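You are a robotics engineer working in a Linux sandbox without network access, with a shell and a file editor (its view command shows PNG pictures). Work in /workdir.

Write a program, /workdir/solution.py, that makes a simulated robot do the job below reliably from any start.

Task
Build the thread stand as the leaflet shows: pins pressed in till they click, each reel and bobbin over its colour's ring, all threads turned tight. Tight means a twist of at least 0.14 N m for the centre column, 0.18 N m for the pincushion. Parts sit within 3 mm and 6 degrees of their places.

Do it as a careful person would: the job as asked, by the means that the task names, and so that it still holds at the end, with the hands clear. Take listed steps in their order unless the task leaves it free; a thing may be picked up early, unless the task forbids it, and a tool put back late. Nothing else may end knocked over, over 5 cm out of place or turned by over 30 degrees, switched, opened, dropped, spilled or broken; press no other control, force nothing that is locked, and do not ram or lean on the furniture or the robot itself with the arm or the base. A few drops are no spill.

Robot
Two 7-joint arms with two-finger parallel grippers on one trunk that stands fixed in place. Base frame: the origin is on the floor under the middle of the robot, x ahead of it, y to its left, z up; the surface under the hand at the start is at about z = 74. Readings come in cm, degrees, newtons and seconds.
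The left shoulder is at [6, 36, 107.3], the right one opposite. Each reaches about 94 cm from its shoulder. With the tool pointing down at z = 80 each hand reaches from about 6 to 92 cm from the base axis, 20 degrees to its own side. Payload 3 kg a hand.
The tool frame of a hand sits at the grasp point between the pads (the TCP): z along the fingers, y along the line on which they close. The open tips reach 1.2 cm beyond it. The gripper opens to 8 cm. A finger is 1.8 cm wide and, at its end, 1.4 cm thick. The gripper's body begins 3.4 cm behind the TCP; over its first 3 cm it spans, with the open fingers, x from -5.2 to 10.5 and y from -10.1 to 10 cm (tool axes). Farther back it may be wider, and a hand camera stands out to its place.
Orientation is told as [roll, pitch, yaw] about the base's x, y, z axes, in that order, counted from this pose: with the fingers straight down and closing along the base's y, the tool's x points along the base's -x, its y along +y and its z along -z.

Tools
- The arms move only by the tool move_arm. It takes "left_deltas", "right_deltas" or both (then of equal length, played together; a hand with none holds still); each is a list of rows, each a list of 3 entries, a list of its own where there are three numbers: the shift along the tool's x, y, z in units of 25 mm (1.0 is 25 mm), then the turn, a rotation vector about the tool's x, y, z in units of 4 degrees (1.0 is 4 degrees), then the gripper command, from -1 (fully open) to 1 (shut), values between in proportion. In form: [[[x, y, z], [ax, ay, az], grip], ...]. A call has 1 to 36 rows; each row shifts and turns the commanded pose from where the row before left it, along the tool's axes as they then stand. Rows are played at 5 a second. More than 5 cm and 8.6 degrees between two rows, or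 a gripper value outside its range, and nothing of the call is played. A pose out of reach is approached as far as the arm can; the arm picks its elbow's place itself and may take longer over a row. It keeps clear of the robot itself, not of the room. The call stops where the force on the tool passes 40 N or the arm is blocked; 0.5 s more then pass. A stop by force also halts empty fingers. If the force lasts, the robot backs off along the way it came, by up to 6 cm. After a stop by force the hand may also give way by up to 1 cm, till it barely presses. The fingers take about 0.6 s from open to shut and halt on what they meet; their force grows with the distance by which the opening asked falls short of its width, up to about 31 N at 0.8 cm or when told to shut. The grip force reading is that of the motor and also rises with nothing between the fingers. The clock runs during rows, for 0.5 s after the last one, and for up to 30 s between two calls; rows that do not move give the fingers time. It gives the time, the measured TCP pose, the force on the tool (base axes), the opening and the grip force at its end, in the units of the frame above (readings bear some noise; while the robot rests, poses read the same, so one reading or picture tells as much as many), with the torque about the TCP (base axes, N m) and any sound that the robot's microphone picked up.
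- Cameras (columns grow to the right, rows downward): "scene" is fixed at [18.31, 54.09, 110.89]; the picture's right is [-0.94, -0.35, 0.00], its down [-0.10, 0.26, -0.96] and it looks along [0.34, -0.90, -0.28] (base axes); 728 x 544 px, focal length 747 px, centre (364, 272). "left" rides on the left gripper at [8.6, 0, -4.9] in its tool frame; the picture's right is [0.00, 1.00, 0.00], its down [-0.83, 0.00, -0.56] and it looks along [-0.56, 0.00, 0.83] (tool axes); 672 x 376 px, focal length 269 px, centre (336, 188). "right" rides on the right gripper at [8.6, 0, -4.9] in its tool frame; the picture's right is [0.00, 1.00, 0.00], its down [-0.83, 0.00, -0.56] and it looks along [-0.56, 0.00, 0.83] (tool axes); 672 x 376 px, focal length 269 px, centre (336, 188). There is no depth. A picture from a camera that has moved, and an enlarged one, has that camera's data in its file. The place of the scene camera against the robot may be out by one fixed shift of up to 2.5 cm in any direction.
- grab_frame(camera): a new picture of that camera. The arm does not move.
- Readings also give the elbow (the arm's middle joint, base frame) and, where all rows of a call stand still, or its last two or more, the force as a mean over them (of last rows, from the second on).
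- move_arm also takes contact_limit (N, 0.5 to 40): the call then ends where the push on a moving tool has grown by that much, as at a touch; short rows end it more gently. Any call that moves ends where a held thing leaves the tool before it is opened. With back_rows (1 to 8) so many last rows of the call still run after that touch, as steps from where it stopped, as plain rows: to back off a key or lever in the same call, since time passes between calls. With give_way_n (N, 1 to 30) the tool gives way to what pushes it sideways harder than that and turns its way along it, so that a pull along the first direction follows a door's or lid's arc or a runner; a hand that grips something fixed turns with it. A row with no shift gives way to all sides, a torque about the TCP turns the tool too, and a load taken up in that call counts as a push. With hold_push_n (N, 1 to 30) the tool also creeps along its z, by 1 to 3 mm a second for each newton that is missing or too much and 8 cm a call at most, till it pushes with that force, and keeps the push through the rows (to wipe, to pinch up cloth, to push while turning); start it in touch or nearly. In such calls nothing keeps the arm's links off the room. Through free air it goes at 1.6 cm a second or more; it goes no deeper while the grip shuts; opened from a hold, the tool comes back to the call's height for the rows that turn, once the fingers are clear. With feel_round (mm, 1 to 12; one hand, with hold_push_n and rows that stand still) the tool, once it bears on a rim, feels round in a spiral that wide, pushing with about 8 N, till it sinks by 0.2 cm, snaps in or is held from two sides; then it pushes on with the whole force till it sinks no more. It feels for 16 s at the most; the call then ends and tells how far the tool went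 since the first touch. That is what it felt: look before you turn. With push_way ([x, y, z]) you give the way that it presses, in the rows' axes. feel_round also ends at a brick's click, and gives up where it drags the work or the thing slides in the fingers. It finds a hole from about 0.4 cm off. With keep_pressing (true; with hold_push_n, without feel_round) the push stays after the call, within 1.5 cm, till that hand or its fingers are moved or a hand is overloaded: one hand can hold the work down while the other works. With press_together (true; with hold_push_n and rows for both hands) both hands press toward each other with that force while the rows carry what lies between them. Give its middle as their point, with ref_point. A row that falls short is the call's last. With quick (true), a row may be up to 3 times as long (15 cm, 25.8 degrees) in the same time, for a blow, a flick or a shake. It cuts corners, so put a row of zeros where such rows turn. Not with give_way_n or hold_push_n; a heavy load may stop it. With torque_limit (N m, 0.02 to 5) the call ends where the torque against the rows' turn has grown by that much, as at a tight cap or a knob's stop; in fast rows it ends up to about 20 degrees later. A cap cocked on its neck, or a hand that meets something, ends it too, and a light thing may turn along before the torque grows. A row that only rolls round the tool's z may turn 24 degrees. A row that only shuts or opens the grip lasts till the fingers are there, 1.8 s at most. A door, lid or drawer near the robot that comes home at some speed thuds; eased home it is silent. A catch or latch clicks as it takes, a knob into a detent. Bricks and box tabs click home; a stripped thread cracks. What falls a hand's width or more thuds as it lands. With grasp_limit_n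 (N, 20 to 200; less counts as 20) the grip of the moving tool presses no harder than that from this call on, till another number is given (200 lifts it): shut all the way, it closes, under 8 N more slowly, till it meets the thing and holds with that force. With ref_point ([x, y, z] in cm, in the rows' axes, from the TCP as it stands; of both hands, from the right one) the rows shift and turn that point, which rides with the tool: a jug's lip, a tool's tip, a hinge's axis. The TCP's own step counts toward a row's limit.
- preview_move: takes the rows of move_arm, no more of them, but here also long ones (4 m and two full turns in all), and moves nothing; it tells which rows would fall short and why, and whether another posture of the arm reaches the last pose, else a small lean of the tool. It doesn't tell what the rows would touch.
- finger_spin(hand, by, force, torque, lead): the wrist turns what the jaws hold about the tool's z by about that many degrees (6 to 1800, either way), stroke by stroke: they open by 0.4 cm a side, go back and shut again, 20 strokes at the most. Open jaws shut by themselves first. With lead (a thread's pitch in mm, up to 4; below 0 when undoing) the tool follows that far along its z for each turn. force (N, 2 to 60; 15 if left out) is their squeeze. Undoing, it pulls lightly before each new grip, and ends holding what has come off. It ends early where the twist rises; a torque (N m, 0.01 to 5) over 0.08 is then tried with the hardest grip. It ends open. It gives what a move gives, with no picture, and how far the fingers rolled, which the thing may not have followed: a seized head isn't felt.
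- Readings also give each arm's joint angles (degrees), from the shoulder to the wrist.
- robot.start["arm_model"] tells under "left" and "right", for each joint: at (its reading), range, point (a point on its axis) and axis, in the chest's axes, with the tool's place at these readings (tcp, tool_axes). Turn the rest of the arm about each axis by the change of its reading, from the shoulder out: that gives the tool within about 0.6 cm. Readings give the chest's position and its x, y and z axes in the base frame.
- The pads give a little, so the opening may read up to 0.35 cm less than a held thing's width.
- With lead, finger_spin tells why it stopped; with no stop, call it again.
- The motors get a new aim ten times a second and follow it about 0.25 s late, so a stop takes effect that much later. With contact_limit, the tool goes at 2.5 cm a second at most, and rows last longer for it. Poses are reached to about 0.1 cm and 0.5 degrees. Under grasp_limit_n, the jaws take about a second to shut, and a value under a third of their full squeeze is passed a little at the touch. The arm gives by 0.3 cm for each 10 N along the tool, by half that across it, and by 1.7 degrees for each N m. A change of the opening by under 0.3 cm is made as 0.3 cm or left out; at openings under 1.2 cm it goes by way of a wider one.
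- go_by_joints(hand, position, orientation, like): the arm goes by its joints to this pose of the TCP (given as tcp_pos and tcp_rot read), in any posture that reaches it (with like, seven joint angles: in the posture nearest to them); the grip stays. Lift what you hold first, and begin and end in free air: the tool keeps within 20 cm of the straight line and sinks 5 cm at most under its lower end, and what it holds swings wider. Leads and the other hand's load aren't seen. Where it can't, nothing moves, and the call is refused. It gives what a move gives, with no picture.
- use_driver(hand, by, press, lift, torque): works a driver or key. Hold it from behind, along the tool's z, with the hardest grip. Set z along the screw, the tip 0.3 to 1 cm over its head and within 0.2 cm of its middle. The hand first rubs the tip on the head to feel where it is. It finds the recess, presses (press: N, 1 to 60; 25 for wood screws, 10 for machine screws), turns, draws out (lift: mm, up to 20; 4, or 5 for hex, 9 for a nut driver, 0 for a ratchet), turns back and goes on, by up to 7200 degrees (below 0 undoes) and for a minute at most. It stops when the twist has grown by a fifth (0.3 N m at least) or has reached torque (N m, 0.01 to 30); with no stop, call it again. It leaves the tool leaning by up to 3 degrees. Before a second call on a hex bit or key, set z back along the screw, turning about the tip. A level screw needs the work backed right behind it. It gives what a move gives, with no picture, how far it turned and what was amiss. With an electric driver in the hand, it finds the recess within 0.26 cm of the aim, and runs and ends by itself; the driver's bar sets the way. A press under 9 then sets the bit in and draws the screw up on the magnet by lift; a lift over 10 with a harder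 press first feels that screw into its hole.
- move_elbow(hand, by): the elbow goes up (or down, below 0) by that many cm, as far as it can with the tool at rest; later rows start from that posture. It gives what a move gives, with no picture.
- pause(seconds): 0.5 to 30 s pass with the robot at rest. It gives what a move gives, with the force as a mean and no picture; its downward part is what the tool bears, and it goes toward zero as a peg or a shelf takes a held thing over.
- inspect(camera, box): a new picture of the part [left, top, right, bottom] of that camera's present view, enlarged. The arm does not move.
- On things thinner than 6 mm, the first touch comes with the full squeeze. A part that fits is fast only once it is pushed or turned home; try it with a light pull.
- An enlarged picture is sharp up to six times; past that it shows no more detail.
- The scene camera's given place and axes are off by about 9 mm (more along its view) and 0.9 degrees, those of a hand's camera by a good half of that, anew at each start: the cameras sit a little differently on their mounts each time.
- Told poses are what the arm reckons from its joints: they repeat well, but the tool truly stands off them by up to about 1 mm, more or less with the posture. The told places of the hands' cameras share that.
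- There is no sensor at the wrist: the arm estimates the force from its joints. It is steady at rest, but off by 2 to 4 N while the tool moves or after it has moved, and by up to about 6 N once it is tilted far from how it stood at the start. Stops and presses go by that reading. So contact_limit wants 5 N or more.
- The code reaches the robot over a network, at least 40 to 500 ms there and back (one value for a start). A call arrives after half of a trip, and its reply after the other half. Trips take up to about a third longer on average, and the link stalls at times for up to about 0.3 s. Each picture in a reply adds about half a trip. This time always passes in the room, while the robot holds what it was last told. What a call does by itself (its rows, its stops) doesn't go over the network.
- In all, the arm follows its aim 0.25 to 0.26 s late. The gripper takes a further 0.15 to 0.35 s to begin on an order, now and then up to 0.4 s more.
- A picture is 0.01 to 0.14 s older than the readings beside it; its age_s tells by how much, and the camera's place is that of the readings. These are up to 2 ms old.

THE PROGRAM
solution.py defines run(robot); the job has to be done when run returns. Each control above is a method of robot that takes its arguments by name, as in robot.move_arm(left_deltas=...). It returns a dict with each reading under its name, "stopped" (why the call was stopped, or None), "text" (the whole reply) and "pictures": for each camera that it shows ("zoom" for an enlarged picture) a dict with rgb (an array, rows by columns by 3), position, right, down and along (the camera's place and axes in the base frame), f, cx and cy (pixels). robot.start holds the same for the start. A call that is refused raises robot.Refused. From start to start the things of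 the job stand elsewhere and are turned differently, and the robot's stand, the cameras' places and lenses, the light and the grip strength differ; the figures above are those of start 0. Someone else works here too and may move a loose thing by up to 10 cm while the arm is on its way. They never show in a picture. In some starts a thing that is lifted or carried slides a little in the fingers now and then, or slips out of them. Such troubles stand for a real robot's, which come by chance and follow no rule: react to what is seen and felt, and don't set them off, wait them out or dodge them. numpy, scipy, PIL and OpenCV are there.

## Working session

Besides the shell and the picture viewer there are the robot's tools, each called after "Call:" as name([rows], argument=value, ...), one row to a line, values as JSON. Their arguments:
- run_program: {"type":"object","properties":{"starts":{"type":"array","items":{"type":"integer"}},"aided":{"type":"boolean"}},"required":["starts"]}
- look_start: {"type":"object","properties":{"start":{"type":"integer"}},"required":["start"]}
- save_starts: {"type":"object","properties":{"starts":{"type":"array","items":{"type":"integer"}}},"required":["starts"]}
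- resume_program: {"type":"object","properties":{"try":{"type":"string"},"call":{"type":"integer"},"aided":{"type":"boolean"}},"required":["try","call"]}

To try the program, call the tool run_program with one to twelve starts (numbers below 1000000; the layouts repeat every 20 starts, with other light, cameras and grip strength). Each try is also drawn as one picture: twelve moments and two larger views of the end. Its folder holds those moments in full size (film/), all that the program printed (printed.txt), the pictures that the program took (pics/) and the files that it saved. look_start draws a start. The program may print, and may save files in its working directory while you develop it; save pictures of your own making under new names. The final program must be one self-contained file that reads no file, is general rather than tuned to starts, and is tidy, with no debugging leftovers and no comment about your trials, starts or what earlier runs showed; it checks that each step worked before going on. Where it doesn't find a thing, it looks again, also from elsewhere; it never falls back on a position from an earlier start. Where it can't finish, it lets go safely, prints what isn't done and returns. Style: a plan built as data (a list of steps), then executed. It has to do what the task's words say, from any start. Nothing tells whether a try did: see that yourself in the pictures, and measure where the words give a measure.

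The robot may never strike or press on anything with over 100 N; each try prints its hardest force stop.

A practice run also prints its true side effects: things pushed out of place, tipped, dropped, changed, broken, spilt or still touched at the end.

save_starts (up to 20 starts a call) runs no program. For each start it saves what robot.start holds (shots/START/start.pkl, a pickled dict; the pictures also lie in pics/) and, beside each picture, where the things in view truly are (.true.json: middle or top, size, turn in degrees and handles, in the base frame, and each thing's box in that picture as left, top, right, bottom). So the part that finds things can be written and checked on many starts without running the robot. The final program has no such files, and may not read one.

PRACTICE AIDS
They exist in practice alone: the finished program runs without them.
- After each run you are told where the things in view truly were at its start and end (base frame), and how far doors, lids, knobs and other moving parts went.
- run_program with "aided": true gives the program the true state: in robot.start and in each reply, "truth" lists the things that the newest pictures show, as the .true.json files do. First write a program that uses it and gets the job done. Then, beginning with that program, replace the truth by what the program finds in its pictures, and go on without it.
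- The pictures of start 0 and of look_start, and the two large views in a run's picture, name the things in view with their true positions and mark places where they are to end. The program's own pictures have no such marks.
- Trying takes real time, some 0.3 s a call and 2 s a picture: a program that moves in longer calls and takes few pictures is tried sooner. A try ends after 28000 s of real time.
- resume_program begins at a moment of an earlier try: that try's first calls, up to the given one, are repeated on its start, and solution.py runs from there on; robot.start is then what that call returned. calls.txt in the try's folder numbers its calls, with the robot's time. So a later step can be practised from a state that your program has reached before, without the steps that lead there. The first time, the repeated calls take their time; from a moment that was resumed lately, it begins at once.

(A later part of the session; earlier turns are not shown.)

```bash
cd /workdir && cat src/40_bench.py
```

```text
# ---------------------------------------------------------------- the bench

SLIDE, SLIDE_AND_TURN, TUMBLE = ways((0.5, 0.5, 0)), ways((0.5, 0.5, 0), (0, 0, 5)), ways((0.5, 0.5, 0.3), (5, 5, 5))
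SURE, FOUND, LIKELY, GONE = 0.5, 0.42, 0.28, 0.22
SPINDLES = (PIN, STUD, PEG, COLUMN)


class Relief:
    """The heights of the table and of the points on it, on a grid round a centre."""

    def __init__(self, cloud, centre, reach, cell):
        self.cell, self.count = cell, 2 * int(reach / cell) + 1
        self.corner, self.margin = centre[:2] - self.count // 2 * cell, int(8 / cell)
        self.heights = np.full([self.count + 2 * self.margin] * 2, TABLE, np.float32)
        cells = np.round((cloud[:, :2] - self.corner) / cell).astype(int) + self.margin
        inside = ((cells >= 0) & (cells < len(self.heights))).all(1)
        np.maximum.at(self.heights, tuple(cells[inside].T), cloud[inside, 2])
        self.heights = cv2.morphologyEx(self.heights, cv2.MORPH_CLOSE, np.ones([int(0.8 / cell) // 2 * 2 + 3] * 2, np.uint8))
        self.within = length(lattice(*[np.arange(self.count) - self.count // 2] * 2)).reshape(self.count, -1) * cell <= reach

    def landing(self, points):
        """For each cell, the height at which these points, given from their origin, come to rest when let down there."""
        points = points[np.argsort(points[:, 2])]
        cells, first = np.unique(np.round(points[:, :2] / self.cell).astype(int) + self.margin, axis=0, return_index=True)
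        heights = np.zeros((self.count, self.count), np.float32)
        for (row, column), depth in zip(cells, np.float32(points[first, 2])):
            np.maximum(heights, self.heights[row:row + self.count, column:column + self.count] - depth, out=heights)
        return heights

    def settled(self, shape, frames, floor):
        """The poses in which the shape rests on that floor or lower; of a row of frames, those in which it tips no further."""
        balance = shape.skin.mean(0)
        slim = (shape.skin - balance) * [1, 0.5, 1]  # It may lie touching its neighbours.
        heights = np.array([self.landing(slim @ frame.T) for frame in frames])
        stable = self.within & (heights + (frames[:, 2] @ slim.T).min(1)[:, None, None] < floor + 0.3)
        if len(frames) > 1:
            stable[[0, -1]] = False
            stable[1:-1] &= (heights[1:-1] <= heights[:-2]) & (heights[1:-1] < heights[2:])
        frame, row, column = np.nonzero(stable)
        places = np.column_stack([self.corner + self.cell * np.column_stack([row, column]), heights[frame, row, column]])
        return Pose(places - (frames @ balance)[frame], frames[frame])


def stances(shape):
    """Rows of frames for each way in which a turned shape may rest: standing, lying or leaning, and on its head."""
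    headings = turn("z", np.arange(0, 360, 8 if shape is PIN else 12 if shape.size > 2 else 20))
    lying = headings[:, None] @ turn("y", np.arange(10, 96 if shape.reversible else 171, 5))
    upright_frame, inverted = [turn("y", [0])], [turn("y", [180])]
    if shape in (COLUMN, PIN):
        return [lying, upright_frame]
    return [upright_frame, lying] + [inverted] * (not shape.reversible)


def stud_end_settled(column, pictures):
    """The lying column, turned end for end if it and its stud match the pictures clearly better that way."""
    def evidence(one):
        return 3 * merit(judge(one, pictures)) + judge(Thing(one.name, STUD, one.pose @ Pose((0, 0, 8.8))), pictures).edges

    other = column.posed(column.pose @ Pose((0, 0, 8.5), turn("x", 180)))
    return other if evidence(other) > evidence(column) + 0.1 else column


class Bench:
    """What is where. Riders keep their pose on the base or on the rack; fixed ones can't shift on it."""

    def __init__(self, parts):
        fittings = [Thing("base", BASE), Thing("rack", RACK), Thing("leaflet", LEAFLET), Thing("stud", STUD),
                    Thing("peg", PEG), Thing("next job", NEXT_JOB)]
        self.things = {thing.name: thing for thing in fittings + parts}
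        self.riders = {"stud": ("base", Pose((*CENTRE, DECK))), "peg": ("base", Pose((*PEG_PLACE, DECK)))}
        self.fixed = {"stud", "peg"}
        self.last_seen, self.work_area = {}, None

    def __getitem__(self, name):
        return self.things[name]

    def put(self, thing):
        self.things[thing.name] = thing
        for name, (carrier, pose) in self.riders.items():
            if carrier == thing.name:
                self.things[name] = self[name].posed(thing.pose and thing.pose @ pose)
        if thing.pose is not None:
            self.last_seen[thing.name] = thing.centre

    def mount(self, name, carrier, pose):
        self.riders[name] = carrier, pose
        self.put(self[carrier])
        self.last_seen[name] = self[name].centre

    def forget(self, name):
        self.riders.pop(name, None)
        self.put(self[name].posed(None))

    def known(self):
        return [thing for thing in self.things.values() if thing.pose is not None]

    def lost(self):
        return [name for name, thing in self.things.items() if thing.pose is None and name not in self.riders]

    def loose(self):
        return [thing for thing in self.known() if isinstance(thing.shape, Turned) and thing.name not in self.riders]

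    def copy(self):
        twin = Bench([])
        twin.things, twin.riders, twin.fixed, twin.work_area = dict(self.things), dict(self.riders), set(self.fixed), self.work_area
        return twin

    def cloud(self, *without):
        return np.vstack([np.zeros((1, 3))] + [thing.skin for thing in self.known() if thing.name not in without])

    def cover(self, pictures, *extra):
        for picture in pictures:
            picture.cover([*(thing for thing in self.known() if thing.shape is not NEXT_JOB), *extra])

    def over_deck(self, points):
        return (np.abs(self["base"].pose.inverse().at(points)[..., :2]) < (9.5, 6.6)).all(-1)

    def free_holes(self):
        """The poses of a pin in each empty hole of the base and of the rack."""
        poses = [self[carrier].pose @ Pose((*place, height - PIN_FOOT))
                 for carrier, places, height in (("base", RINGS.values(), DECK), ("rack", RACK_HOLES, RACK_TOP))
                 for place in places if self[carrier].pose is not None]
        pins = [thing.pose.origin for thing in self.known() if thing.shape is PIN]
        return [pose for pose in poses if all(length((pose.origin - pin) * LEVEL) > 1 for pin in pins)]

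    def stack_top(self, spindle):
        """The height up to which parts are stacked on the spindle."""
        tops = [thing.pose.height + thing.shape.hub_height for thing in self.known() if thing.name in self.riders
                and thing.shape not in SPINDLES and length((thing.pose.origin - spindle.pose.origin) * LEVEL) < 0.5]
        return max(tops, default=spindle.pose.height + PIN_FOOT * (spindle.shape is PIN))

    def perches(self, shape):
        """The poses in which the shape may stick in a hole, or hang on a pin, a stud or the peg."""
        if shape is PIN:
            return [hole.raised(np.array([0, 0.3, 0.6])) for hole in self.free_holes()]
        spindles = [thing for thing in self.known() if thing.name in self.riders and thing.shape in SPINDLES]
        stacks = [(thing, self.stack_top(thing) - thing.pose.height) for thing in spindles]
        return [thing.pose.raised(spread(top, thing.shape.height, 0.3)) for thing, top in stacks if top < thing.shape.height]

    def possible(self, shape, poses):
        """Those poses that are not on the leaflet, and not in the place of a known thing of the same shape."""
        centres = poses.at(shape.middle)
        behind, beside, _ = self["leaflet"].pose.inverse().at(centres).T
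        free = (behind < 0) | (np.abs(beside) > 21)
        for twin in self.known():
            if twin.shape is shape:
                free &= (length(centres - twin.centre) > 3) | (poses.axis @ twin.pose.axis < 0.75)
        return poses[free]

    def trials(self, thing, centre, reach):
        """The ways to look for the thing, the likeliest first: batches of poses, their coarseness and their freedom."""
        shape = thing.shape
        if isinstance(shape, Board):
            yaws = {BASE: np.arange(0, 360, 7.5), RACK: np.arange(-90, 90, 6), LEAFLET: np.arange(-30, 31, 2.5)}[shape]
            coarseness = 1.0 if shape is LEAFLET else 0.75
            places, freedom = around(centre, reach, coarseness), ways((1, 1, 0.02 if shape is RACK else 0.5), (0, 0, 5))
            yield (resting(shape, places, frame, TABLE) for frame in turn("z", yaws)), coarseness, freedom
            return
        perches = [poses for poses in self.perches(shape) if length(poses.origin[0, :2] - centre[:2]) < reach]
        if perches and thing.name in self.last_seen:
            yield perches, 0.3, ways((0.1, 0.1, 0.4), (2, 2, 0))
        coarseness, cloud = 0.3 if shape is PIN else float(np.clip(0.3 * shape.size, 0.35, 0.7)), self.cloud("next job")
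        for floor in [TABLE + DECK] + [self[name].pose.height + 2 for name in self.riders if self[name].shape is DISH]:
            relief = Relief(cloud[cloud[:, 2] < floor + 8], centre, reach, coarseness)
            for rows in stances(shape):
                batches = (self.possible(shape, relief.settled(shape, row, floor)) for row in rows)
                yield batches, coarseness, TUMBLE if len(rows) > 1 else SLIDE

    def bedded(self, part):
        """The part, laid flat on the table or on the deck if it seems to lie about so."""
        on_deck = self.over_deck(part.skin).all()
        frame = turn("z", bearing(part.pose.axis)) @ part.shape.lying
        flat = part.posed(resting(part.shape, part.centre[None, :2], frame, TABLE + DECK * on_deck)[0])
        return flat if angle_between(flat.pose.axis, part.pose.axis) < 7 and length(flat.centre - part.centre) < 0.3 else part

    def accept(self, thing, pictures):
        if isinstance(thing.shape, Board):
            thing = thing.posed(Pose(np.append(thing.pose.origin[:2], TABLE), thing.pose.frame))
        elif not standing(thing.pose):
            thing = self.bedded(stud_end_settled(thing, pictures) if thing.shape is COLUMN else thing)
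        self.put(thing)

    def seek(self, name, pictures, centre, reach, to_beat=FOUND):
        """Searches the pictures for the thing within reach of the centre; tells whether it was found."""
        self.forget(name)
        self.cover(pictures)
        best = None
        for batches, coarseness, freedom in self.trials(self[name], centre, reach):
            found, score = search(self[name], batches, pictures, coarseness, freedom)
            if score > to_beat:
                best, to_beat = found, score + 0.05
            if to_beat > 0.65:
                break
        if best:
            self.accept(best, pictures)
        return bool(best)

    def refit(self, name, pictures, reach=1.0):
        """Corrects the thing's pose by the pictures; tells whether they show it near its known place."""
        thing = self[name]
        lying = isinstance(thing.shape, Turned) and abs(thing.pose.axis[2]) < 0.95
        turning = lying or isinstance(thing.shape, Board)
        turns = [thing.pose.turned(turn("z", angle), thing.centre) for angle in ((-6, -3, 0, 3, 6) if turning else (0,))]
        freedom = TUMBLE if lying and len(pictures) > 1 else SLIDE_AND_TURN if turning else SLIDE
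        found, score = search(thing, [shifts(reach, 0.25) @ pose for pose in turns], pictures, 0.3, freedom, 2)
        if score > LIKELY:
            self.accept(found, pictures)
        return score > LIKELY

    def missing(self, picture):
        """The names of the movable things that the picture should show but doesn't."""
        movable = self.loose() + [thing for thing in self.known() if thing.shape is RACK]
        matches = [(thing.name, judge(thing, [picture])) for thing in movable if length(thing.centre - picture.eye) < 32]
        doubtful = [name for name, match in matches if match.shown > 0.75 and merit(match) < GONE]
        gone = [name for name in doubtful if not self.refit(name, [picture])]
        return gone if self.copy().track_stand(picture) else gone + ["base"]

    def track_stand(self, picture):
        """Corrects the base's pose by its rings and by what is fixed to it; tells whether it is there."""
        base, riders = self["base"], [name for name, (carrier, _) in self.riders.items() if carrier == "base"]
        fixed = [self[name] for name in riders if name in self.fixed]
        self.put(fit(base, [picture], ways((0.15, 0.15, 0), (0, 0, 0.3)), (0.4, 0.2, 0.1, 0.05), fixed))
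        edges, _, shown = np.array([judge(self[name], [picture]) for name in ["base"] + riders]).T
        weights = np.append(5, np.ones(len(riders)))
        there = weights @ shown < 0.5 or weights @ (edges * np.maximum(shown, ENOUGH)) > 0.3 * weights @ shown
        if not there:
            self.put(base)
        return there

    def mark_work_area(self):
        """Notes the places that lie between the parts, and so surely on the table."""
        corners = np.array([thing.centre[:2] for thing in self.known() if isinstance(thing.shape, Turned)])
        places = lattice(*(spread(low, high, 1.5) for low, high in zip(corners.min(0), corners.max(0))))
        self.work_area = places[Delaunay(corners, qhull_options="QJ").find_simplex(places) >= 0]

    def free_spots(self, part):
        """Places in the work area with room to set the part down; best first."""
        places, cloud = self.work_area, self.cloud(part.name)
        room = cKDTree(cloud[:, :2]).query(places)[0] - part.shape.radius
        cost = length(places - part.centre[:2]) + length(places - self["base"].centre[:2]) - 5 * np.minimum(room, 6)
        spots = []
        for index in np.argsort(cost):
            if room[index] > 1.8 and all(length(places[index] - spot) > 7 for spot in spots):
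                spots.append(places[index])
        return [np.append(spot, TABLE) for spot in spots[:12]]
```

```bash
cd /workdir && cat src/50_planner.py
```

```text
# ---------------------------------------------------------------- choosing grips

# Where the TCP goes on a part's axis when it stands, where it may go when it lies, how far above and
# how far beside the axis, the opening that clears the part, and the range of widths that tell it is
# held. The endwise grip is one whose jaws close along the axis of the lying part.
Grip = namedtuple("Grip", "top sides rises offsets opening widths endwise", defaults=[None])
Hold = namedtuple("Hold", "costs slant tools load grip")

# Where a part is to go: its pose there, how far above that it meets its pin or hole, the gaps that it
# may drop, the most that the hand may slant against it, how far past the mouth it is surely in, and
# the lean at which it may be let go, to rock into that pose by itself.
Goal = namedtuple("Goal", "pose lead gaps steepest bite lean", defaults=[180, 0.35, 0])
Transfer = namedtuple("Transfer", "cost arm part goal pick grip")
Shove = namedtuple("Shove", "cost arm part start end")

SLANTS = [0] + [sign * size for size in (12, 22, 32, 45, 55, 65, 78, 90, 105, 120, 135) for sign in (1, -1)]
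AZIMUTHS = Pose(frame=turn("z", np.arange(0, 360, 10)))
HOVER, LIFT = 4.0, 2.3  # How high over a grip, and over the mouth of a goal, the hand stops to look.
PLANNED, IN_HAND = (0.2, 0), (0.1, -2)  # The least room and ease; a little less will do once the part is held.


def roll_of(tools):
    return np.abs(angle_between(tools.frame[..., 1], UP) - 90)


def too_slanted(load, goal):
    return angle_between(load.pose.axis, -UP) > goal.steepest + 3


def cost_of(move):
    return move.cost if move else np.inf


def least_cost(picks):
    return min((pick.costs.min() for pick in picks), default=np.inf)


def holds(part, grip):
    """The ways to hold the part: how awkward, the hand's slant to its axis, the tool poses, and its pose in the tool."""
    pose, lean = part.pose, angle_between(part.pose.axis, UP)
    ends = [Pose(pose.origin, turn("z", bearing(pose.axis)) @ turn("y", lean))]
    if part.shape.reversible and lean > 45:
        ends = ends[:int(lean < 135)] + [ends[0] @ Pose(part.shape.height * UP, turn("x", 180))]
    if 20 < lean < 160:
        styles = list(product(ends, [grip], enumerate(grip.sides), grip.rises, SLANTS, [0]))
        if pinch := grip.endwise:
            styles += product(ends[:1], [pinch], enumerate(pinch.sides, 5), pinch.rises, [90], [90, -90])
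    else:
        height = grip.top if standing(ends[0]) else part.shape.height - grip.top
        styles = product(ends, [grip], [(0, height)], [0], SLANTS, [0])
    floor = max(part.skin[:, 2].min(), TABLE) + (0.17 if part.shape is PIN else 0.3)
    for end, jaws, (rank, height), rise, slant, twist in styles:
        for offset in jaws.offsets:
            tools = end @ AZIMUTHS @ Pose((0, offset, height), hand_frame(0, slant) @ turn("z", twist))
            level = tools[np.argmin(roll_of(tools) + tools.axis[:, 2])]
            level = level.raised(max(rise, floor - lowest(level, finger_boxes(jaws.opening))))
            load = level.inverse() @ end
            tools = end @ AZIMUTHS @ load.inverse()
            tools = tools[(roll_of(tools) < 27) & (tools.axis[:, 2] < -0.6)]
            if len(tools) and hand_room(level[None], jaws.opening, part.skin)[0] > 0.1:
                yield Hold(0.3 * rank + rise ** 2 + abs(offset) - abs(jaws.offsets[0]), slant, tools, load, jaws)


def leaning(tools, load, lean):
    """The tool poses, each nearer to upright by up to that lean, with the load tipped onto its edge on the table."""
    tipped = tools.turned(spin(-np.clip(tilt_of(tools), -lean, lean)[:, None] * tools.frame[..., 1]), tools.origin)
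    edges = load.skin[(tipped.frame[:, 2] @ load.skin.T).argmin(1)]
    return tipped.shifted(tools.at(edges) * LEVEL + TABLE * UP - tipped.at(edges))


def pushers(part, way):
    """The poses of the shut fingers just behind the part, from which they can push it this way."""
    skin = part.skin
    for yaw, tilt, tips in product(bearing(way) + np.arange(0, 360, 90), (0, 25, -25, 45), (TABLE + 0.3, TABLE + DECK + 0.3)):
        tool = Pose(part.centre, hand_frame(yaw, tilt))
        tools = tool.raised(tips - lowest(tool, finger_boxes(0))).shifted(-np.outer(spread(1, 9, 0.25), way))
        if skin[:, 2].min() < tips + 1 and tips < part.centre[2] + 0.8 * part.shape.radius:
            yield tools[np.flatnonzero(hand_room(tools, 0, skin) < 0.3).max(initial=0) + 1:][:1]


class Planner:
    """Chooses the arm, the slant and the turn of the hand for moving a part."""

    def __init__(self, bench, arms, grips):
        self.bench, self.arms, self.grips = bench, arms, grips

    def costs(self, tools, opening, cloud, rise, target, margins=PLANNED):
        """For each arm and tool pose, what speaks against coming down to it from that rise with the target in sight."""
        cloud = cloud[cloud[:, 2] > lowest(tools, finger_boxes(opening) + BODY).min(initial=np.inf) - 0.1]
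        distances, (least_room, least_ease) = length(cloud - target), margins
        room, near = np.full(len(tools), PLENTY), cloud[distances < 36]
        for height in spread(0, rise, 2):
            clear = np.flatnonzero(room > least_room)
            room[clear] = np.minimum(room[clear], hand_room(tools[clear].raised(height), opening, near))
            if not (room > least_room).any():
                return np.full((len(self.arms), len(tools)), np.inf)
        stations, slack = tools.raised(np.array([[0], [rise], [8], [12]])), np.array([[0], [0], [4], [4]])
        ease = np.array([(arm.ease(stations, cloud) + slack).min(0) for arm in self.arms])
        rays = target + unit(tools.raised(rise).at(CAMERA.origin) - target)[:, None] * np.arange(2.5, 12, 0.5)[:, None]
        blind = cKDTree(cloud[distances < 13]).query(rays, distance_upper_bound=1)[0].min(1) < 0.8
        costs = 1.5 / (0.2 + np.maximum(room, 0)) + 8 / (5 + np.clip(ease, 0, 45)) + 1.2 * blind + roll_of(tools) / 12
        reluctance = np.array([arm.reluctance(tools) for arm in self.arms])
        return np.where((room > least_room) & (ease > least_ease) & (reluctance < 7), costs + reluctance, np.inf)

    def placings(self, load, goal, grip, cloud, margins):
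        """The ways to put the load at the goal: tool poses, their gaps, and their cost for each arm."""
        tools = goal.pose @ AZIMUTHS @ load.pose.inverse()
        tools = leaning(tools, load, goal.lean) if goal.lean else tools
        tools = tools[(roll_of(tools) < 7) & (tools.axis[:, 2] < -0.25)]
        target, rise = goal.pose.origin + goal.lead * UP, goal.lead + LIFT
        costs = [self.costs(tools.raised(gap), grip.opening, cloud, rise - gap, target, margins) + 2 * gap for gap in goal.gaps]
        return joined(tools.raised(gap) for gap in goal.gaps), np.repeat(goal.gaps, len(tools)), np.hstack(costs)

    def placing(self, arm, goal, grip):
        """The best tool pose and gap for putting the arm's load at the goal, or None."""
        places, gaps, costs = self.placings(arm.load, goal, grip, self.bench.cloud(), IN_HAND)
        costs = costs[self.arms.index(arm)] + np.abs(wrapped(yaw_of(arm.aim) - yaw_of(places))) / 500
        if costs.min(initial=np.inf) < np.inf and not too_slanted(arm.load, goal):
            return places[costs.argmin()], gaps[costs.argmin()]

    def picks(self, part, grip, *ignored):
        """The feasible holds on the part, each with its cost for each arm and tool pose."""
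        cloud, idle = self.bench.cloud(part.name, *ignored), 6 * np.arange(len(self.arms))[:, None]
        picks = [hold._replace(costs=hold.costs + idle + self.costs(hold.tools, hold.grip.opening, cloud, HOVER, part.centre))
                 for hold in holds(part, grip)]
        return [pick for pick in picks if pick.costs.min() < np.inf]

    def transfer(self, part, grip, goal, picks=None):
        """The best way to move the part to the goal in one grip, or None."""
        cloud, best = self.bench.cloud(part.name), None
        ideal = 90 if not standing(goal.pose) else 0 if standing(part.pose) else 45
        picks = self.picks(part, grip) if picks is None else picks
        picks = [pick._replace(costs=pick.costs + abs(abs(pick.slant) - ideal) / 20 + (pick.slant != ideal == 0))
                 for pick in picks if abs(pick.slant) <= goal.steepest]
        for pick_costs, _, tools, load, jaws in sorted(picks, key=lambda pick: pick.costs.min()):
            if pick_costs.min() + 0.8 > cost_of(best):
                break
            places, _, place_costs = self.placings(part.posed(load), goal, jaws, cloud, PLANNED)
            swings = np.abs(wrapped(yaw_of(tools)[:, None] - yaw_of(places))) / 500
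            total = pick_costs[:, :, None] + place_costs[:, None, :] + swings
            if total.min(initial=np.inf) < cost_of(best):
                arm, pick, _ = np.unravel_index(total.argmin(), total.shape)
                best = Transfer(total.min(), self.arms[arm], part.posed(tools[pick] @ load), goal, tools[pick], jaws)
        return best

    def table_goals(self, part):
        """Goals on the free table: those where the part stands, and those where it lies."""
        spots, cloud = self.bench.free_spots(part), cKDTree(self.bench.cloud(part.name)[:, :2])
        beds = [resting(part.shape, spot[None, :2], turn("z", heading) @ part.shape.lying, TABLE)[0]
                for spot in spots for heading in (0, 50, -50, 100)]
        return ([Goal(Pose(spot), 0, (0, 0.25)) for spot in spots],
                [Goal(bed, 0, (0.1, 0.5), lean=30 * (part.pose.axis[2] < -0.9))
                 for bed in beds if cloud.query(bed.at(part.shape.skin)[:, :2])[0].min() > 1.5])

    def stops(self, part):
        """Goals at which the part can wait: stood up, rocked upright if it is squat, or lying. A pin stands only in a hole."""
        uprights, beds = self.table_goals(part)
        rockers = [goal._replace(lean=0.65 * part.shape.tipping_angle) for goal in uprights if part.shape.tipping_angle > 25]
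        if part.shape is PIN:
            uprights = [Goal(hole, PIN_FOOT, (0.1,)) for hole in self.bench.free_holes()]
        return (uprights, [], []) if standing(part.pose) else (uprights, rockers, beds)

    def relay(self, part, grip, onward):
        """The transfer to the best stop on the way, or None; onward tells the cost of going on with the part from there."""
        picks, (uprights, rockers, beds) = self.picks(part, grip), self.stops(part)
        best, best_cost, patience = None, np.inf, 6

        @cache
        def direct(pose):
            return onward(part.posed(pose))

        def by_standing_up(there):
            again, ends = self.picks(there, grip), (end for end in rockers or uprights if direct(end.pose) < np.inf)
            return min((cost_of(self.transfer(there, grip, end, again)) + direct(end.pose) for end in islice(ends, 3)), default=np.inf)

        for stop in uprights + rockers + beds:
            if cost_of(first := self.transfer(part, grip, stop, picks)) + 2 < best_cost:
                rest = direct(stop.pose) if standing(stop.pose) else 2 + min(direct(stop.pose), by_standing_up(part.posed(stop.pose)))
                cost = first.cost + 2 * bool(stop.lean) + rest
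                best, best_cost = (first, cost) if cost < best_cost else (best, best_cost)
            patience -= best is not None
            if best_cost < 6.5 or patience < 0:
                break
        return best

    def onward(self, grip, goal):
        return lambda part: cost_of(self.transfer(part, grip, goal))

    def shove(self, part, grip, *ignored):
        """The push with the shut fingers that best takes the part to where it can be gripped, or None."""
        cloud, best = self.bench.cloud(part.name, *ignored), None
        relief, work_area = Relief(cloud, part.centre, 7, 0.25), cKDTree(self.bench.work_area)
        landing = relief.landing((0.8 * part.shape.skin - 0.8 * part.shape.middle) @ part.pose.frame.T)
        headings = bearing(part.pose.axis) + np.arange(0, 360, 90 if abs(part.pose.axis[2]) < 0.95 else 30)
        for way, distance in product(turn("z", headings)[..., 0], (3, 6)):
            steps = np.outer(spread(0, distance, 0.75), way)
            heights = landing[tuple(np.round(steps[:, :2] / relief.cell + relief.count // 2).astype(int).T)]
            there = part.posed(part.pose.shifted(steps[-1]))
            inside, outside = work_area.query([part.centre[:2], there.centre[:2]])[0]
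            if heights[1:].max() > part.centre[2] + 0.1 or outside > max(inside, 4) or not (starts := list(pushers(part, way))):
                continue
            starts = joined(starts)
            costs = np.max([self.costs(starts.shifted(step), 0, cloud, HOVER, part.centre) for step in steps[::2]], 0)
            if costs.min(initial=np.inf) < cost_of(best):
                arm, start = np.unravel_index(costs.argmin(), costs.shape)
                cost = costs.min() + least_cost(self.picks(there, grip, *ignored)) + distance / 3
                if cost < cost_of(best):
                    best = Shove(cost, self.arms[arm], there, starts[start], starts[start].shifted(steps[-1]))
        return best

    def moves(self, part, goal):
        """Moves that take the part to its goal or nearer to it, or else make room to grip it; the plainest first."""
        grip = self.grips[part.name]
        neighbours = sorted((thing for thing in self.bench.loose() if thing.name in self.grips and thing is not part),
                            key=lambda thing: length(thing.centre - part.centre))[:3]

        def make_room(neighbour):
            return self.relay(neighbour, self.grips[neighbour.name], lambda there: max(0, 18 - length(there.centre - part.centre)))

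        yield self.transfer(part, grip, goal)
        yield self.relay(part, grip, self.onward(grip, goal))
        choices = len(self.picks(part, grip))
        yield from (make_room(neighbour) for neighbour in neighbours if len(self.picks(part, grip, neighbour.name)) > choices)
        yield self.shove(part, grip)
        yield from (make_room(neighbour) for neighbour in neighbours if length(neighbour.centre - part.centre) < part.shape.size + 7)

    def next_move(self, part, goal):
        return next(filter(None, self.moves(part, goal)), None)

    def viewpoint(self, arm, target, distance, yaw, tilt):
        """The free pose, nearest to the one wished for, from which the arm's camera looks at the target."""
        changes = lattice([0, 4, 8, 14, 22], np.arange(-180, 180, 20), [0, -10, 10, -20, 20, -35, -50])
        changes = changes[np.argsort(np.abs(changes) @ [1 / 4, 1 / 25, 1 / 10], kind="stable")]
        hands = Pose(frame=hand_frame(yaw + changes[:, 1], tilt + changes[:, 2]))
        cameras = hands @ CAMERA
        tools = hands.shifted(target - (distance + changes[:, :1]) * cameras.axis - cameras.origin)
        cloud = self.bench.cloud()
        sound = (arm.ease(tools, cloud) > 6) & (arm.reluctance(tools) < 2)
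        for index in np.flatnonzero(sound & (tools.height > TABLE + 10) & (cameras.axis[:, 2] < -0.45)):
            if hand_room(tools[index:index + 1], arm.opening, cloud, arm.load)[0] > 2:
                return tools[index]
        raise Trouble(f"the {arm.side} arm finds no place to look from")
```

```bash
cd /workdir && sed -n 1,290p src/60_job.py
```

```text
# ---------------------------------------------------------------- the job

# A part, how it is gripped, its seat on the base (place and height), the height at which it meets
# its pin, stud or hole, how it is finished there, and for a thread the torque in N m.
Step = namedtuple("Step", "part shape grip place height entry finish torque", defaults=[None])

COLUMN_GRIP = Grip(8.0, (5.8, 4.3, 2.8), (0, 0.6), (0,), 4.4, (1.9, 3.5))
PIN_GRIP = Grip(6.6, (4.5, 3.0, 6.0, 6.9), (0, 0.6, 0.95), (0,), 1.8, (EMPTY, 0.8),
                Grip(None, (1.15,), (1.6,), (0, 0.5, -0.5), 1.3, (EMPTY, 0.5)))
REEL_GRIP = Grip(3.8, (3.2, 2.1), (0, 0.6), (0,), 4.4, (2.6, 3.5), Grip(None, (2.1,), (0.3, 1.3), (0,), 5.4, (3.7, 4.5)))
BOBBIN_GRIP = Grip(1.5, (1.2, 0.6), (0, 0.6), (0,), 3.3, (1.6, 2.4), Grip(None, (0.6,), (0.4, 1.1), (0,), 2.3, (0.7, 1.4)))
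THIMBLE_GRIP = Grip(2.4, (1.9, 1.2), (0, 0.6), (0,), 2.9, (1.0, 2.0), Grip(None, (1.1,), (0.5,), (0,), 3.3, (1.7, 2.5)))
DISH_GRIP = Grip(2.05, (2.05,), (0, 0.6), (4.6, -4.6), 2.2, (EMPTY, 0.8))
CUSHION_GRIP = Grip(2.9, (2.9,), (0, 0.6, 1.1), (0,), 5.4, (2.4, 4.5))
PIN_TIP, COLUMN_TIP = DECK - PIN_FOOT + PIN.height, DECK + COLUMN.height

PLAN = [
    Step("centre column", COLUMN, COLUMN_GRIP, CENTRE, DECK, DECK + STUD.height, "screw", 0.25),
    *[Step(f"pin for the {colour} ring", PIN, PIN_GRIP, place, DECK - PIN_FOOT, DECK, "click") for colour, place in RINGS.items()],
    *[Step(f"{colour} reel", reel_shape(colour), REEL_GRIP, place, 2.5, PIN_TIP, "rest") for colour, place in RINGS.items()],
    *[Step(f"{colour} bobbin", bobbin_shape(colour), BOBBIN_GRIP, place, 6.7, PIN_TIP, "rest") for colour, place in RINGS.items()],
    Step("thimble", THIMBLE, THIMBLE_GRIP, PEG_PLACE, DECK, DECK + PEG.height, "rest"),
    Step("button dish", DISH, DISH_GRIP, CENTRE, 10.7, COLUMN_TIP, "rest"),
    Step("pincushion", CUSHION, CUSHION_GRIP, CENTRE, 11.2, COLUMN_TIP, "screw", 0.3),
]

# The gaps, the steepest slant and the bite of the goal, for each way of finishing.
FINISHES = {"rest": ((0.1, 0.5, 0.9), 65, 0.8), "click": ((0,), 12, 0.35), "screw": ((0,), 0, 0.35)}
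# Looks over the bench before anything is known, as TCP place, yaw and tilt.
FIRST_LOOKS = [((41, -36, 107), 0, 0), ((41, -4, 107), 0, 0), ((48, -22, 107), 0, 15), ((44, -48, 107), 25, -5),
               ((46, -12, 107), -30, 0), ((46, -30, 112), -15, 5)]
# Closer looks, as a place on the table seen from the rack, distance and tilt.
CLOSER_LOOKS = [((-11, y), 27, 30) for y in (5, -18, -41)] + [((7, y), 30, 15) for y in (-41, -18, 5)]
# Looks for a thing that has left its place, as distance, yaw and tilt; each group adds to those before it.
SEARCH_LOOKS = [((22, -35, 20), (22, 35, 20), (22, 100, 10)), ((22, -100, 10),), ((28, 0, 5),)]
SEARCH_YAWS = (35, -35, 90, -90, 0, 140)
CHECK_LOOKS = ((14, 45, 20), (14, -45, 20))
# The stand is looked over after these steps: before the dish hides a part of it, and at the end.
REVIEW_AFTER, REVIEW_LOOKS = ("thimble", "pincushion"), ((26, -70, -10), (26, 0, -10), (26, 70, -10))
# Steps aside, along and across the hand, with which a part that stops at the mouth feels for its way in.
HOPS = np.array(sorted(lattice(spread(-0.8, 0.8, 0.05), spread(-0.5, 0.5, 0.05), [0]), key=lambda hop: length(hop * [0.65, 1, 0])))
ATTEMPTS, REPEATS = 24, 8  # How often a step is tried, and how often it may fail in the same way.


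class Job:
    """Carries out the steps, checking each one."""

    def __init__(self, robot):
        self.arms = [Arm(robot, "right"), Arm(robot, "left")]
        self.arm, self.grip, self.site = self.arms[0], None, None
        self.regrips, self.search_yaws = Counter(), cycle(SEARCH_YAWS)
        self.bench = Bench([Thing(step.part, step.shape) for step in PLAN])
        self.planner = Planner(self.bench, self.arms[:1], {step.part: step.grip for step in PLAN})

    def use(self, arm):
        """Makes this arm the working one, with the other out of its way."""
        for other in self.arms:
            if other is not arm and apart(other.pose, other.home)[0] > 5:
                other.travel(other.home, self.bench.cloud())
        self.arm = arm

    # ------------------------------------------------------------ looking

    def look(self, points=None):
        picture = self.arm.picture(points)
        self.bench.cover([picture], *([self.arm.held()] if self.arm.load else []))
        return picture

    def look_at(self, target, distance, yaw, tilt, points=None):
        self.arm.travel(self.planner.viewpoint(self.arm, target, distance, yaw, tilt), self.bench.cloud())
        return self.look(points)

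    def looks_round(self, target, views, points=None, back=0):
        """Pictures of the target from these distances, yaws and tilts; the yaw counts from the arm's own heading."""
        heading = bearing(target - self.arm.shoulder)
        return [self.look_at(target, distance + back, heading + yaw, tilt, points) for distance, yaw, tilt in views]

    def closer_looks(self, yaw=0):
        return [self.look_at(self.site.at((*place, 0)), distance, yaw, tilt) for place, distance, tilt in CLOSER_LOOKS]

    def balance_colours(self, pictures):
        self.arm.balance = colour_balance(self.bench["base"], pictures)
        for picture in pictures:
            picture.rebalance(self.arm.balance)

    def calibrate_camera(self, earlier=()):
        """Finds the mount error and the colour cast of the working arm's camera."""
        base = self.bench["base"]
        pictures = [*earlier, *self.looks_round(base.centre, ((20, -75, -5), (27, 0, 15), (20, 75, -5)), base.skin)]
        self.bench.cover(pictures)
        showing = [picture for picture in pictures if picture.shows(base.skin, "base").mean() > 0.5]
        mount, base = calibrate(base, showing)
        if judge(base, showing).edges < 0.6:
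            raise Trouble("the base's rings don't match from one picture to the next")
        self.arm.mount = mount
        self.bench.put(base)
        self.balance_colours(pictures)
        for picture in pictures:
            picture.remount(mount)
        return pictures

    def find_fittings(self):
        """Finds the base, the rack and the leaflet, from as many places as that takes; gives the pictures."""
        bench, pictures = self.bench, []
        for place, yaw, tilt in FIRST_LOOKS:
            self.arm.travel(Pose(place, hand_frame(yaw, tilt)), bench.cloud(), 0)
            pictures.append(self.look())
            if len(pictures) > 1 and bench.seek("base", pictures, np.array([58, -22]), 36):
                self.balance_colours(pictures)
                if (bench.seek("rack", pictures, bench["base"].centre, 40)
                        and bench.seek("leaflet", pictures, bench["rack"].pose.at((25, -22, 0)), 22, LIKELY)):
                    return pictures
        raise Trouble("the base, the rack and the leaflet are not all in sight")

    def survey(self):
        """Finds everything on the bench with the right arm's camera, which it calibrates on the way."""
        bench = self.bench
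        for arm in self.arms:
            arm.rise(106)
        for step in PLAN:
            bench.forget(step.part)
        self.use(self.arms[0])
        pictures = self.find_fittings()
        self.site = bench["rack"].pose
        bench.put(bench["next job"].posed(self.site))
        pictures = self.calibrate_camera(pictures + self.closer_looks())
        bench.refit("leaflet", pictures, 2)
        if not bench.refit("rack", pictures, 2):
            raise Trouble("the rack is not where it first seemed to be")
        for step, hole in zip((step for step in PLAN if step.shape is PIN), RACK_HOLES):
            bench.mount(step.part, "rack", Pose((*hole, RACK_TOP - PIN_FOOT)))
        self.seek_everywhere(pictures)
        bench.mark_work_area()
        return True

    def enlist_left_arm(self):
        self.use(self.arms[1])
        self.calibrate_camera()
        self.planner.arms = self.arms
        return True

    def lost(self):
        return [name for name in self.bench.lost() if not self.arm.load or name != self.arm.load.name]

    def seek_everywhere(self, pictures):
        for name in sorted(self.lost(), key=lambda name: -self.bench[name].shape.size):
            self.bench.seek(name, pictures, self.site.at((0, -18, 0)), 44)

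    def seek_near(self, name):
        """Looks for a thing round its last place, from more and more sides; each find is checked from close by."""
        arm, bench, pictures = self.arm, self.bench, []
        target, size = np.append(bench.last_seen[name][:2], TABLE), bench[name].shape.size
        arm.rise(TABLE + 18 + size)
        arm.grip(0)
        for views in SEARCH_LOOKS:
            pictures += self.looks_round(target, views, back=size)
            if bench.seek(name, pictures, target, 15, LIKELY):
                pictures += (close := self.looks_round(bench[name].centre, CHECK_LOOKS, bench[name].skin, size))
                if not bench.refit(name, close):
                    bench.forget(name)
                elif merit(judge(bench[name], close)) > FOUND:
                    return
        if bench[name].pose is None:
            bench.last_seen[name] = target

    def check_round(self, place):
        """Looks round a place where the hand met something, and forgets the things that are no longer where they were."""
        self.arm.rise(TABLE + 22)
        pictures = self.looks_round(place * LEVEL + TABLE * UP, SEARCH_LOOKS[0], back=4)
        for name in {name for picture in pictures for name in self.bench.missing(picture)}:
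            self.bench.forget(name)

    def find_lost(self, *needed):
        """Looks for all things whose places are not known; the needed ones and the base have to turn up."""
        bench = self.bench
        while self.arm.bumps and bench["base"].pose is not None:
            self.check_round(self.arm.bumps.pop())
        for name in self.lost():
            if name in bench.last_seen:
                self.seek_near(name)
        for _ in range(2):
            if self.lost() and not self.arm.load:
                self.use(self.arms[0])
                self.seek_everywhere(self.closer_looks(next(self.search_yaws)))
        for name in ("base", *needed):
            if bench[name].pose is None:
                raise Trouble(f"the {name} is nowhere in sight")

    def doubt(self, names, reason):
        """Forgets where these things are, so that they are looked for before the next try."""
        for name in names:
            self.bench.forget(name)
        return Trouble(reason)

    # ------------------------------------------------------------ handling

    def pick(self, transfer):
        self.use(transfer.arm)
        arm, bench, name, tool = self.arm, self.bench, transfer.part.name, transfer.pick
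        grip = self.grip = transfer.grip
        arm.travel(tool.raised(HOVER), bench.cloud(), grip.opening)
        picture = self.look()
        carrier = bench.riders.pop(name, [None])[0]
        bench.put(transfer.part)
        gone = bench.missing(picture) if bench.refit(name, [picture]) else [name]
        if name in gone and carrier == "rack" and not bench.refit("rack", [picture]):
            gone.append("rack")
        if gone:
            raise self.doubt(gone, f"not in the expected place: {', '.join(gone)}")
        part = bench[name]
        tool = following(tool, transfer.part.pose, part.pose)
        if apart(tool, transfer.pick)[1] > 12 or hand_room(tool[None], grip.opening, bench.cloud(name))[0] < 0.1:
            arm.failures.append(transfer.pick)
            raise Trouble(f"the {name} lies otherwise than the grip was planned for")
        arm.glide(tool.raised(HOVER))
        arm.glide(tool.raised(0.12), contact_limit=10)
        if apart(arm.pose, tool)[0] > 0.45:
            arm.failures.append(tool)
            arm.bumps.append(tool.origin)
            raise Trouble(f"the fingers don't get down to the {name}")
        arm.settle(tool, 0.09)
        arm.grip(0)
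        if not grip.widths[0] < arm.width < grip.widths[1]:
            arm.grip(grip.opening)
            arm.failures.append(tool)
            raise self.doubt([name], f"the fingers missed the {name}")
        held = arm.pose.inverse() @ part.pose
        arm.load = part.posed(held.shifted((0, (tool.inverse() @ part.pose).origin[1] - held.origin[1], 0)))
        bench.forget(name)

    def shove(self, move):
        """Pushes a part out of a tight place; it has to be looked for afterwards."""
        self.use(move.arm)
        arm, bench = self.arm, self.bench
        arm.travel(move.start.raised(HOVER), bench.cloud(), 0)
        arm.failures.append(move.start)
        if not arm.glide(move.start, contact_limit=10)["stopped"]:
            arm.glide(move.end, 0.3, contact_limit=10)
            bench.put(move.part)
        arm.glide(arm.aim.raised(HOVER))
        bench.forget(move.part.name)

    def tool_for(self, pose):
        """The tool pose, turned as little as can be, that brings the load's foot and axis to this pose."""
        return following(self.arm.pose, self.arm.held().pose, pose)

    def measure_load(self, picture):
        """Corrects the load's pose in the fingers; one that has swung or shifted far there is to be gripped anew."""
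        held = self.arm.held()
        share = min(1, judge(held, [picture]).shown / ENOUGH)
        if share < 0.55:
            return
        poses, heights = shifts(0.6, 0.1) @ held.pose, spread(-0.9, 0.6, 0.15)
        seen, score = search(held, [poses], [picture], 0.12, ways((0.1, 0.1, 0)), 2)
        slid, slid_score = search(held, map(poses.raised, heights), [picture], 0.12, ways((0.1, 0.1, 0.2)), 2)
        if slid_score > score + 0.1:
            seen, score = slid, slid_score
        shifted = score < FOUND * share or length((seen.centre - held.centre) * LEVEL) > 0.22 + 0.12 * held.shape.radius
        if shifted and self.regrips[held.name] < 3:
            raise self.shed(f"the {held.name} has shifted in the fingers")
        if score > GONE:
            self.arm.load = held.posed(self.arm.pose.inverse() @ seen.pose)

    def take_depth(self, goal):
        """The load touches down beside the goal's mouth: that tells its depth along the camera's line of sight."""
        arm = self.arm
        error, sight = self.above(goal) - goal.lead + 0.05, arm.load.centre - CAMERA.origin
        if 0.1 < abs(error) < 1.8:
            arm.load = arm.load.posed(arm.load.pose.shifted(-error * sight / (arm.pose.frame @ sight)[2]))
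        arm.glide(arm.aim.raised(LIFT))

    def line_up(self, goal):
        """Brings the load over its goal, seeing both in one picture; gives the goal as it is seen now."""
        arm, bench = self.arm, self.bench
        on_base, mounted = bench["base"].pose.inverse() @ goal.pose, bench.over_deck(goal.pose.origin)
        for _ in range(4):
            picture = self.look(np.vstack([arm.held().skin, goal.pose.at(circle(3, goal.lead, 8))]))
            self.measure_load(picture)
            if mounted:
                if not bench.track_stand(picture):
                    raise self.doubt(["base"], "the base is not where it was")
                goal = goal._replace(pose=bench["base"].pose @ on_base)
            tool = self.tool_for(goal.pose.raised(goal.lead + LIFT))
            if length((tool.origin - arm.pose.origin) * LEVEL) < 0.35 and apart(tool, arm.pose)[1] < 3:
                break
            arm.glide(tool, contact_limit=10)
        return goal

    def above(self, goal):
        """How far the load's foot is above its goal."""
```

```bash
cd /workdir && sed -n 291,545p src/60_job.py
```

```text
        return self.arm.held().pose.height - goal.pose.height

    def lower(self, goal, gap):
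        """Lowers the load till it touches something or is that gap above its goal; tells whether it is past the mouth."""
        surely_in = max(goal.lead - goal.bite, gap + 0.25)
        for force in (7, 13):
            self.arm.glide(self.arm.aim.raised(gap - self.above(goal)), 0.2, contact_limit=force)
            if not surely_in <= self.above(goal) < goal.lead - 0.18:
                break
        return self.above(goal) < surely_in

    def aim_load(self, goal, misses):
        """Brings the load's foot just over the spot nearest to the goal's mouth that is not among the misses."""
        arm, foot = self.arm, self.arm.load.pose.origin
        hops = HOPS @ turn("z", yaw_of(arm.aim)).T
        for miss in misses:
            hops = hops[length((goal.pose.origin + hops - miss.at(foot)) * LEVEL) > 0.14]
        tool = self.tool_for(goal.pose.shifted(hops[0]).raised(goal.lead + 0.4))
        arm.dip(tool)
        arm.settle(tool, 0.05, foot)

    def engage(self, goal, gap):
        """Gets the load onto its pin or into its hole, by sight and then by feel; gives the goal as it was last seen."""
        arm, misses = self.arm, []
        for touches in (1, 6, 8, 10):
            goal = self.line_up(goal)
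            for _ in range(touches):
                self.aim_load(goal, misses)
                if self.lower(goal, gap):
                    return goal
                misses.append(arm.pose)
            self.take_depth(goal)
        raise self.shed(f"the {arm.load.name} doesn't go in")

    def let_go(self, pose=None):
        """Opens the fingers; the load is then taken to be at this pose, or else where it was held."""
        part = self.arm.unload()
        self.bench.put(part if pose is None else part.posed(pose))
        self.arm.grip(self.grip.opening)

    def stand(self, goal):
        """Leaves the load standing at the goal, as far down as it went."""
        self.let_go(goal.pose.raised(self.above(goal) * self.bench.over_deck(goal.pose.origin)))

    def carry(self, goals):
        """Takes the load to just over the first of the goals that it can reach; gives that goal and the gap."""
        for goal in goals:
            if placing := self.planner.placing(self.arm, goal, self.grip):
                place, gap = placing
                self.arm.travel(place.raised(goal.lead + LIFT - gap), self.bench.cloud())
                return goal, gap
        raise Trouble(f"there is no place to put the {self.arm.load.name} down")

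    def set_down(self, *wished):
        """Puts any load down on the way, at the goal wished for or else wherever there is room."""
        if self.arm.load:
            goal, gap = self.carry(chain(wished, *self.planner.stops(self.arm.held())))
            if standing(goal.pose) and not goal.lean:
                self.stand(self.engage(goal, gap - 0.1))
            else:
                self.arm.glide(self.arm.aim.raised(gap - LIFT), 0.2, contact_limit=7)
                self.let_go(goal.pose)
        return True

    def touch_down(self):
        """Lowers the load straight down till it bears on something, and lets go of it there."""
        self.arm.glide(self.arm.aim.raised(TABLE - 1 - self.arm.held().skin[:, 2].min()), 0.2, contact_limit=7)
        self.let_go()

    def shed(self, reason):
        """Leaves a load that is badly held on the free table, to be looked for and gripped anew."""
        name, (uprights, beds) = self.arm.load.name, self.planner.table_goals(self.arm.held())
        self.regrips[name] += 1
        self.carry(beds + uprights)
        self.touch_down()
        return self.doubt([name], reason)

    # ------------------------------------------------------------ finishing

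    def seat(self, step):
        return Goal(self.bench["base"].pose @ Pose((*step.place, step.height)), step.entry - step.height, *FINISHES[step.finish])

    def looks_seated(self, step, pictures):
        """Whether the pictures show the step's part on its seat."""
        part = self.bench[step.part].posed(self.seat(step).pose)
        seen = fit(part, pictures, ways((0.05, 0.05, 0.3)), (0.3, 0.15, 0.06))
        return merit(judge(seen, pictures)) > (LIKELY if step.shape is PIN else SURE) and length(seen.centre - part.centre) < 0.3

    def leave(self, step, goal):
        """Lets go of the part, and looks whether it stays on its seat."""
        arm, bench = self.arm, self.bench
        self.let_go(goal.pose)
        arm.glide(arm.aim.raised(3.5), 1)
        picture = self.look(np.vstack([bench[step.part].skin, goal.pose.at(circle(3, 0, 8))]))
        bench.track_stand(picture)
        if not self.looks_seated(step, [picture]):
            raise self.doubt([step.part], f"the {step.part} is not seen on its seat")

    def rest(self, step, goal, gap):
        """Leaves the part on its seat; one that sticks on the way is pushed on if it is still straight in the fingers."""
        for _ in range(2):
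            if self.above(goal) > gap + 0.25:
                self.measure_load(self.look(self.arm.held().skin))
                self.lower(goal, gap)
        self.leave(step, goal)

    def click(self, step, goal, gap):
        """Presses the pin in till it is heard to click, or else is both felt and seen to be home."""
        if any("snap" in self.arm.rest(8, hold_push_n=force)["text"] for force in (20, 25, 30)):
            self.let_go()
        elif self.above(goal) < 0.2:
            self.leave(step, goal)
        else:
            raise Trouble(f"the {step.part} doesn't click")

    def screw(self, step, goal, gap):
        """Turns the part till it is tight; a thread that binds before the part can be down is undone again."""
        arm, due = self.arm, 3600 * self.above(goal) / THREAD_PITCH
        self.bench.put(arm.unload())
        rolled, tight = arm.screw(max(due, 0) + 1000, step.torque)
        early = tight and rolled < due - 700
        if early:
            arm.screw(-rolled - 180, 1.5 * step.torque)
        arm.grip(step.grip.opening)
        if early or not tight:
            raise self.doubt([step.part], f"the {step.part} doesn't run home on its thread")

    # ------------------------------------------------------------ the steps

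    def bring_out(self, step):
        """Moves the step's part, if need be, out of a place where the growing stand would wall it in."""
        self.set_down()
        self.find_lost()
        part, later = self.bench[step.part], Planner(self.bench.copy(), self.planner.arms, self.planner.grips)
        if part not in self.bench.loose():
            return True
        for earlier in PLAN[:PLAN.index(step)]:
            later.bench.mount(earlier.part, "base", Pose((*earlier.place, earlier.height)))
        cost_now, cost_later = (least_cost(planner.picks(part, step.grip)) for planner in (self.planner, later))
        if cost_later > max(cost_now + 1, 3):
            if transfer := self.planner.relay(part, step.grip, later.onward(step.grip, self.seat(step))):
                self.pick(transfer)
                self.set_down(transfer.goal)
        return True

    def fetch(self, step):
        """Picks the step's part up; tells whether that grip takes it to its seat, or else puts it down on the way."""
        goal = self.seat(step)
        move = self.planner.next_move(self.bench[step.part], goal)
        if not move:
            raise self.doubt([step.part], f"no grip on the {step.part} leads to its place")
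        if isinstance(move, Shove):
            self.shove(move)
            return False
        self.pick(move)
        if move.goal is not goal:
            self.set_down(move.goal)
        return move.goal is goal

    def deliver(self, step):
        """Fits the load to the step's seat; tells whether it could, or else puts it down to grip it anew."""
        arm, goal = self.arm, self.seat(step)
        if arm.load.name != step.part or not self.planner.placing(arm, goal, self.grip):
            arm.failures.append(arm.aim)
            self.set_down()
            return False
        goal, gap = self.carry([goal])
        goal = self.engage(goal, gap)
        if step.finish != "rest" and length(arm.load.pose.origin * LEVEL) > 0.3:
            self.stand(goal)
            return False
        getattr(self, step.finish)(step, goal, gap)
        return True

    def finish_in_place(self, step):
        """Finishes a part that is found on its seat's pin or stud, or in its hole; tells whether it is such a one."""
        part, goal = self.bench[step.part], self.seat(step)
        offset = part.pose.origin - goal.pose.origin
        if not standing(part.pose) or length(offset * LEVEL) > 0.4 or offset[2] > (0.3 if step.finish == "rest" else goal.lead):
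            return False
        if step.finish != "rest":
            if not (transfer := self.planner.transfer(part, step.grip, goal._replace(steepest=0))):
                raise self.doubt([step.part], f"there is no room to grip the {step.part}")
            self.pick(transfer)
            getattr(self, step.finish)(step, goal, 0)
        return True

    def fit_part(self, step):
        """Moves the step's part to its seat, or one stop nearer to it; tells whether it is seated."""
        if self.arm.load:
            self.find_lost()
            seated = self.deliver(step)
        else:
            self.find_lost(step.part)
            seated = self.finish_in_place(step) or self.fetch(step) and self.deliver(step)
        if seated:
            self.bench.mount(step.part, "base", Pose((*step.place, step.height)))
            if step.finish != "rest" or step.shape is DISH:
                self.bench.fixed.add(step.part)
        return seated

    def review(self, to_do):
        """Looks round the stand; the steps whose parts no longer rest on their seats are to be done again."""
        bench, done = self.bench, [step for step in PLAN if step not in to_do]
        pictures = self.looks_round(bench["base"].centre + 5 * UP, REVIEW_LOOKS, np.vstack([bench[step.part].skin for step in done]))
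        for step in reversed(done):
            showing = [picture for picture in pictures if judge(bench[step.part], [picture]).shown > 0.5]
            if step.part not in bench.fixed and showing and not self.looks_seated(step, showing):
                print(self.doubt([step.part], f"the {step.part} is no longer on its seat"))
                to_do.insert(0, step)
        return True

    def withdraw(self):
        """Puts down whatever is still held, and takes the hands clear."""
        if not self.persist(self.set_down, attempts=3) and self.arm.load:
            self.touch_down()
        self.arm.rise(TABLE + 30)
        self.arm.travel(self.arm.home, self.bench.cloud())
        return True

    def persist(self, action, *arguments, attempts=ATTEMPTS):
        """Repeats the action till it tells that it has worked; tells whether it ever did."""
        troubles = Counter()
        while attempts and REPEATS not in troubles.values():
            attempts -= 1
            try:
                if action(*arguments):
                    return True
            except Slipped as slip:
                print(slip)
                self.bench.last_seen[slip.part.name] = slip.part.centre
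                self.arm.grip(self.arm.width + 1)
            except (Trouble, ValueError) as trouble:
                print(trouble)
                troubles[str(trouble)] += 1
        return False

    def work_off(self, to_do):
        """Does the steps in their order, up to the first that can't be done."""
        reviews = set(REVIEW_AFTER)
        while to_do and self.persist(self.fit_part, to_do[0]):
            if (done := to_do.pop(0).part) in reviews:
                reviews.remove(done)
                self.persist(self.review, to_do, attempts=2)


def run(robot):
    job, to_do = Job(robot), list(PLAN)
    if job.persist(job.survey, attempts=4):
        job.persist(job.enlist_left_arm, attempts=2)
        for step in PLAN:
            job.persist(job.bring_out, step, attempts=4)
        job.work_off(to_do)
    job.persist(job.withdraw, attempts=2)
    print("Not done: " + ", ".join(step.part for step in to_do) if to_do else "The thread stand is built.")
```

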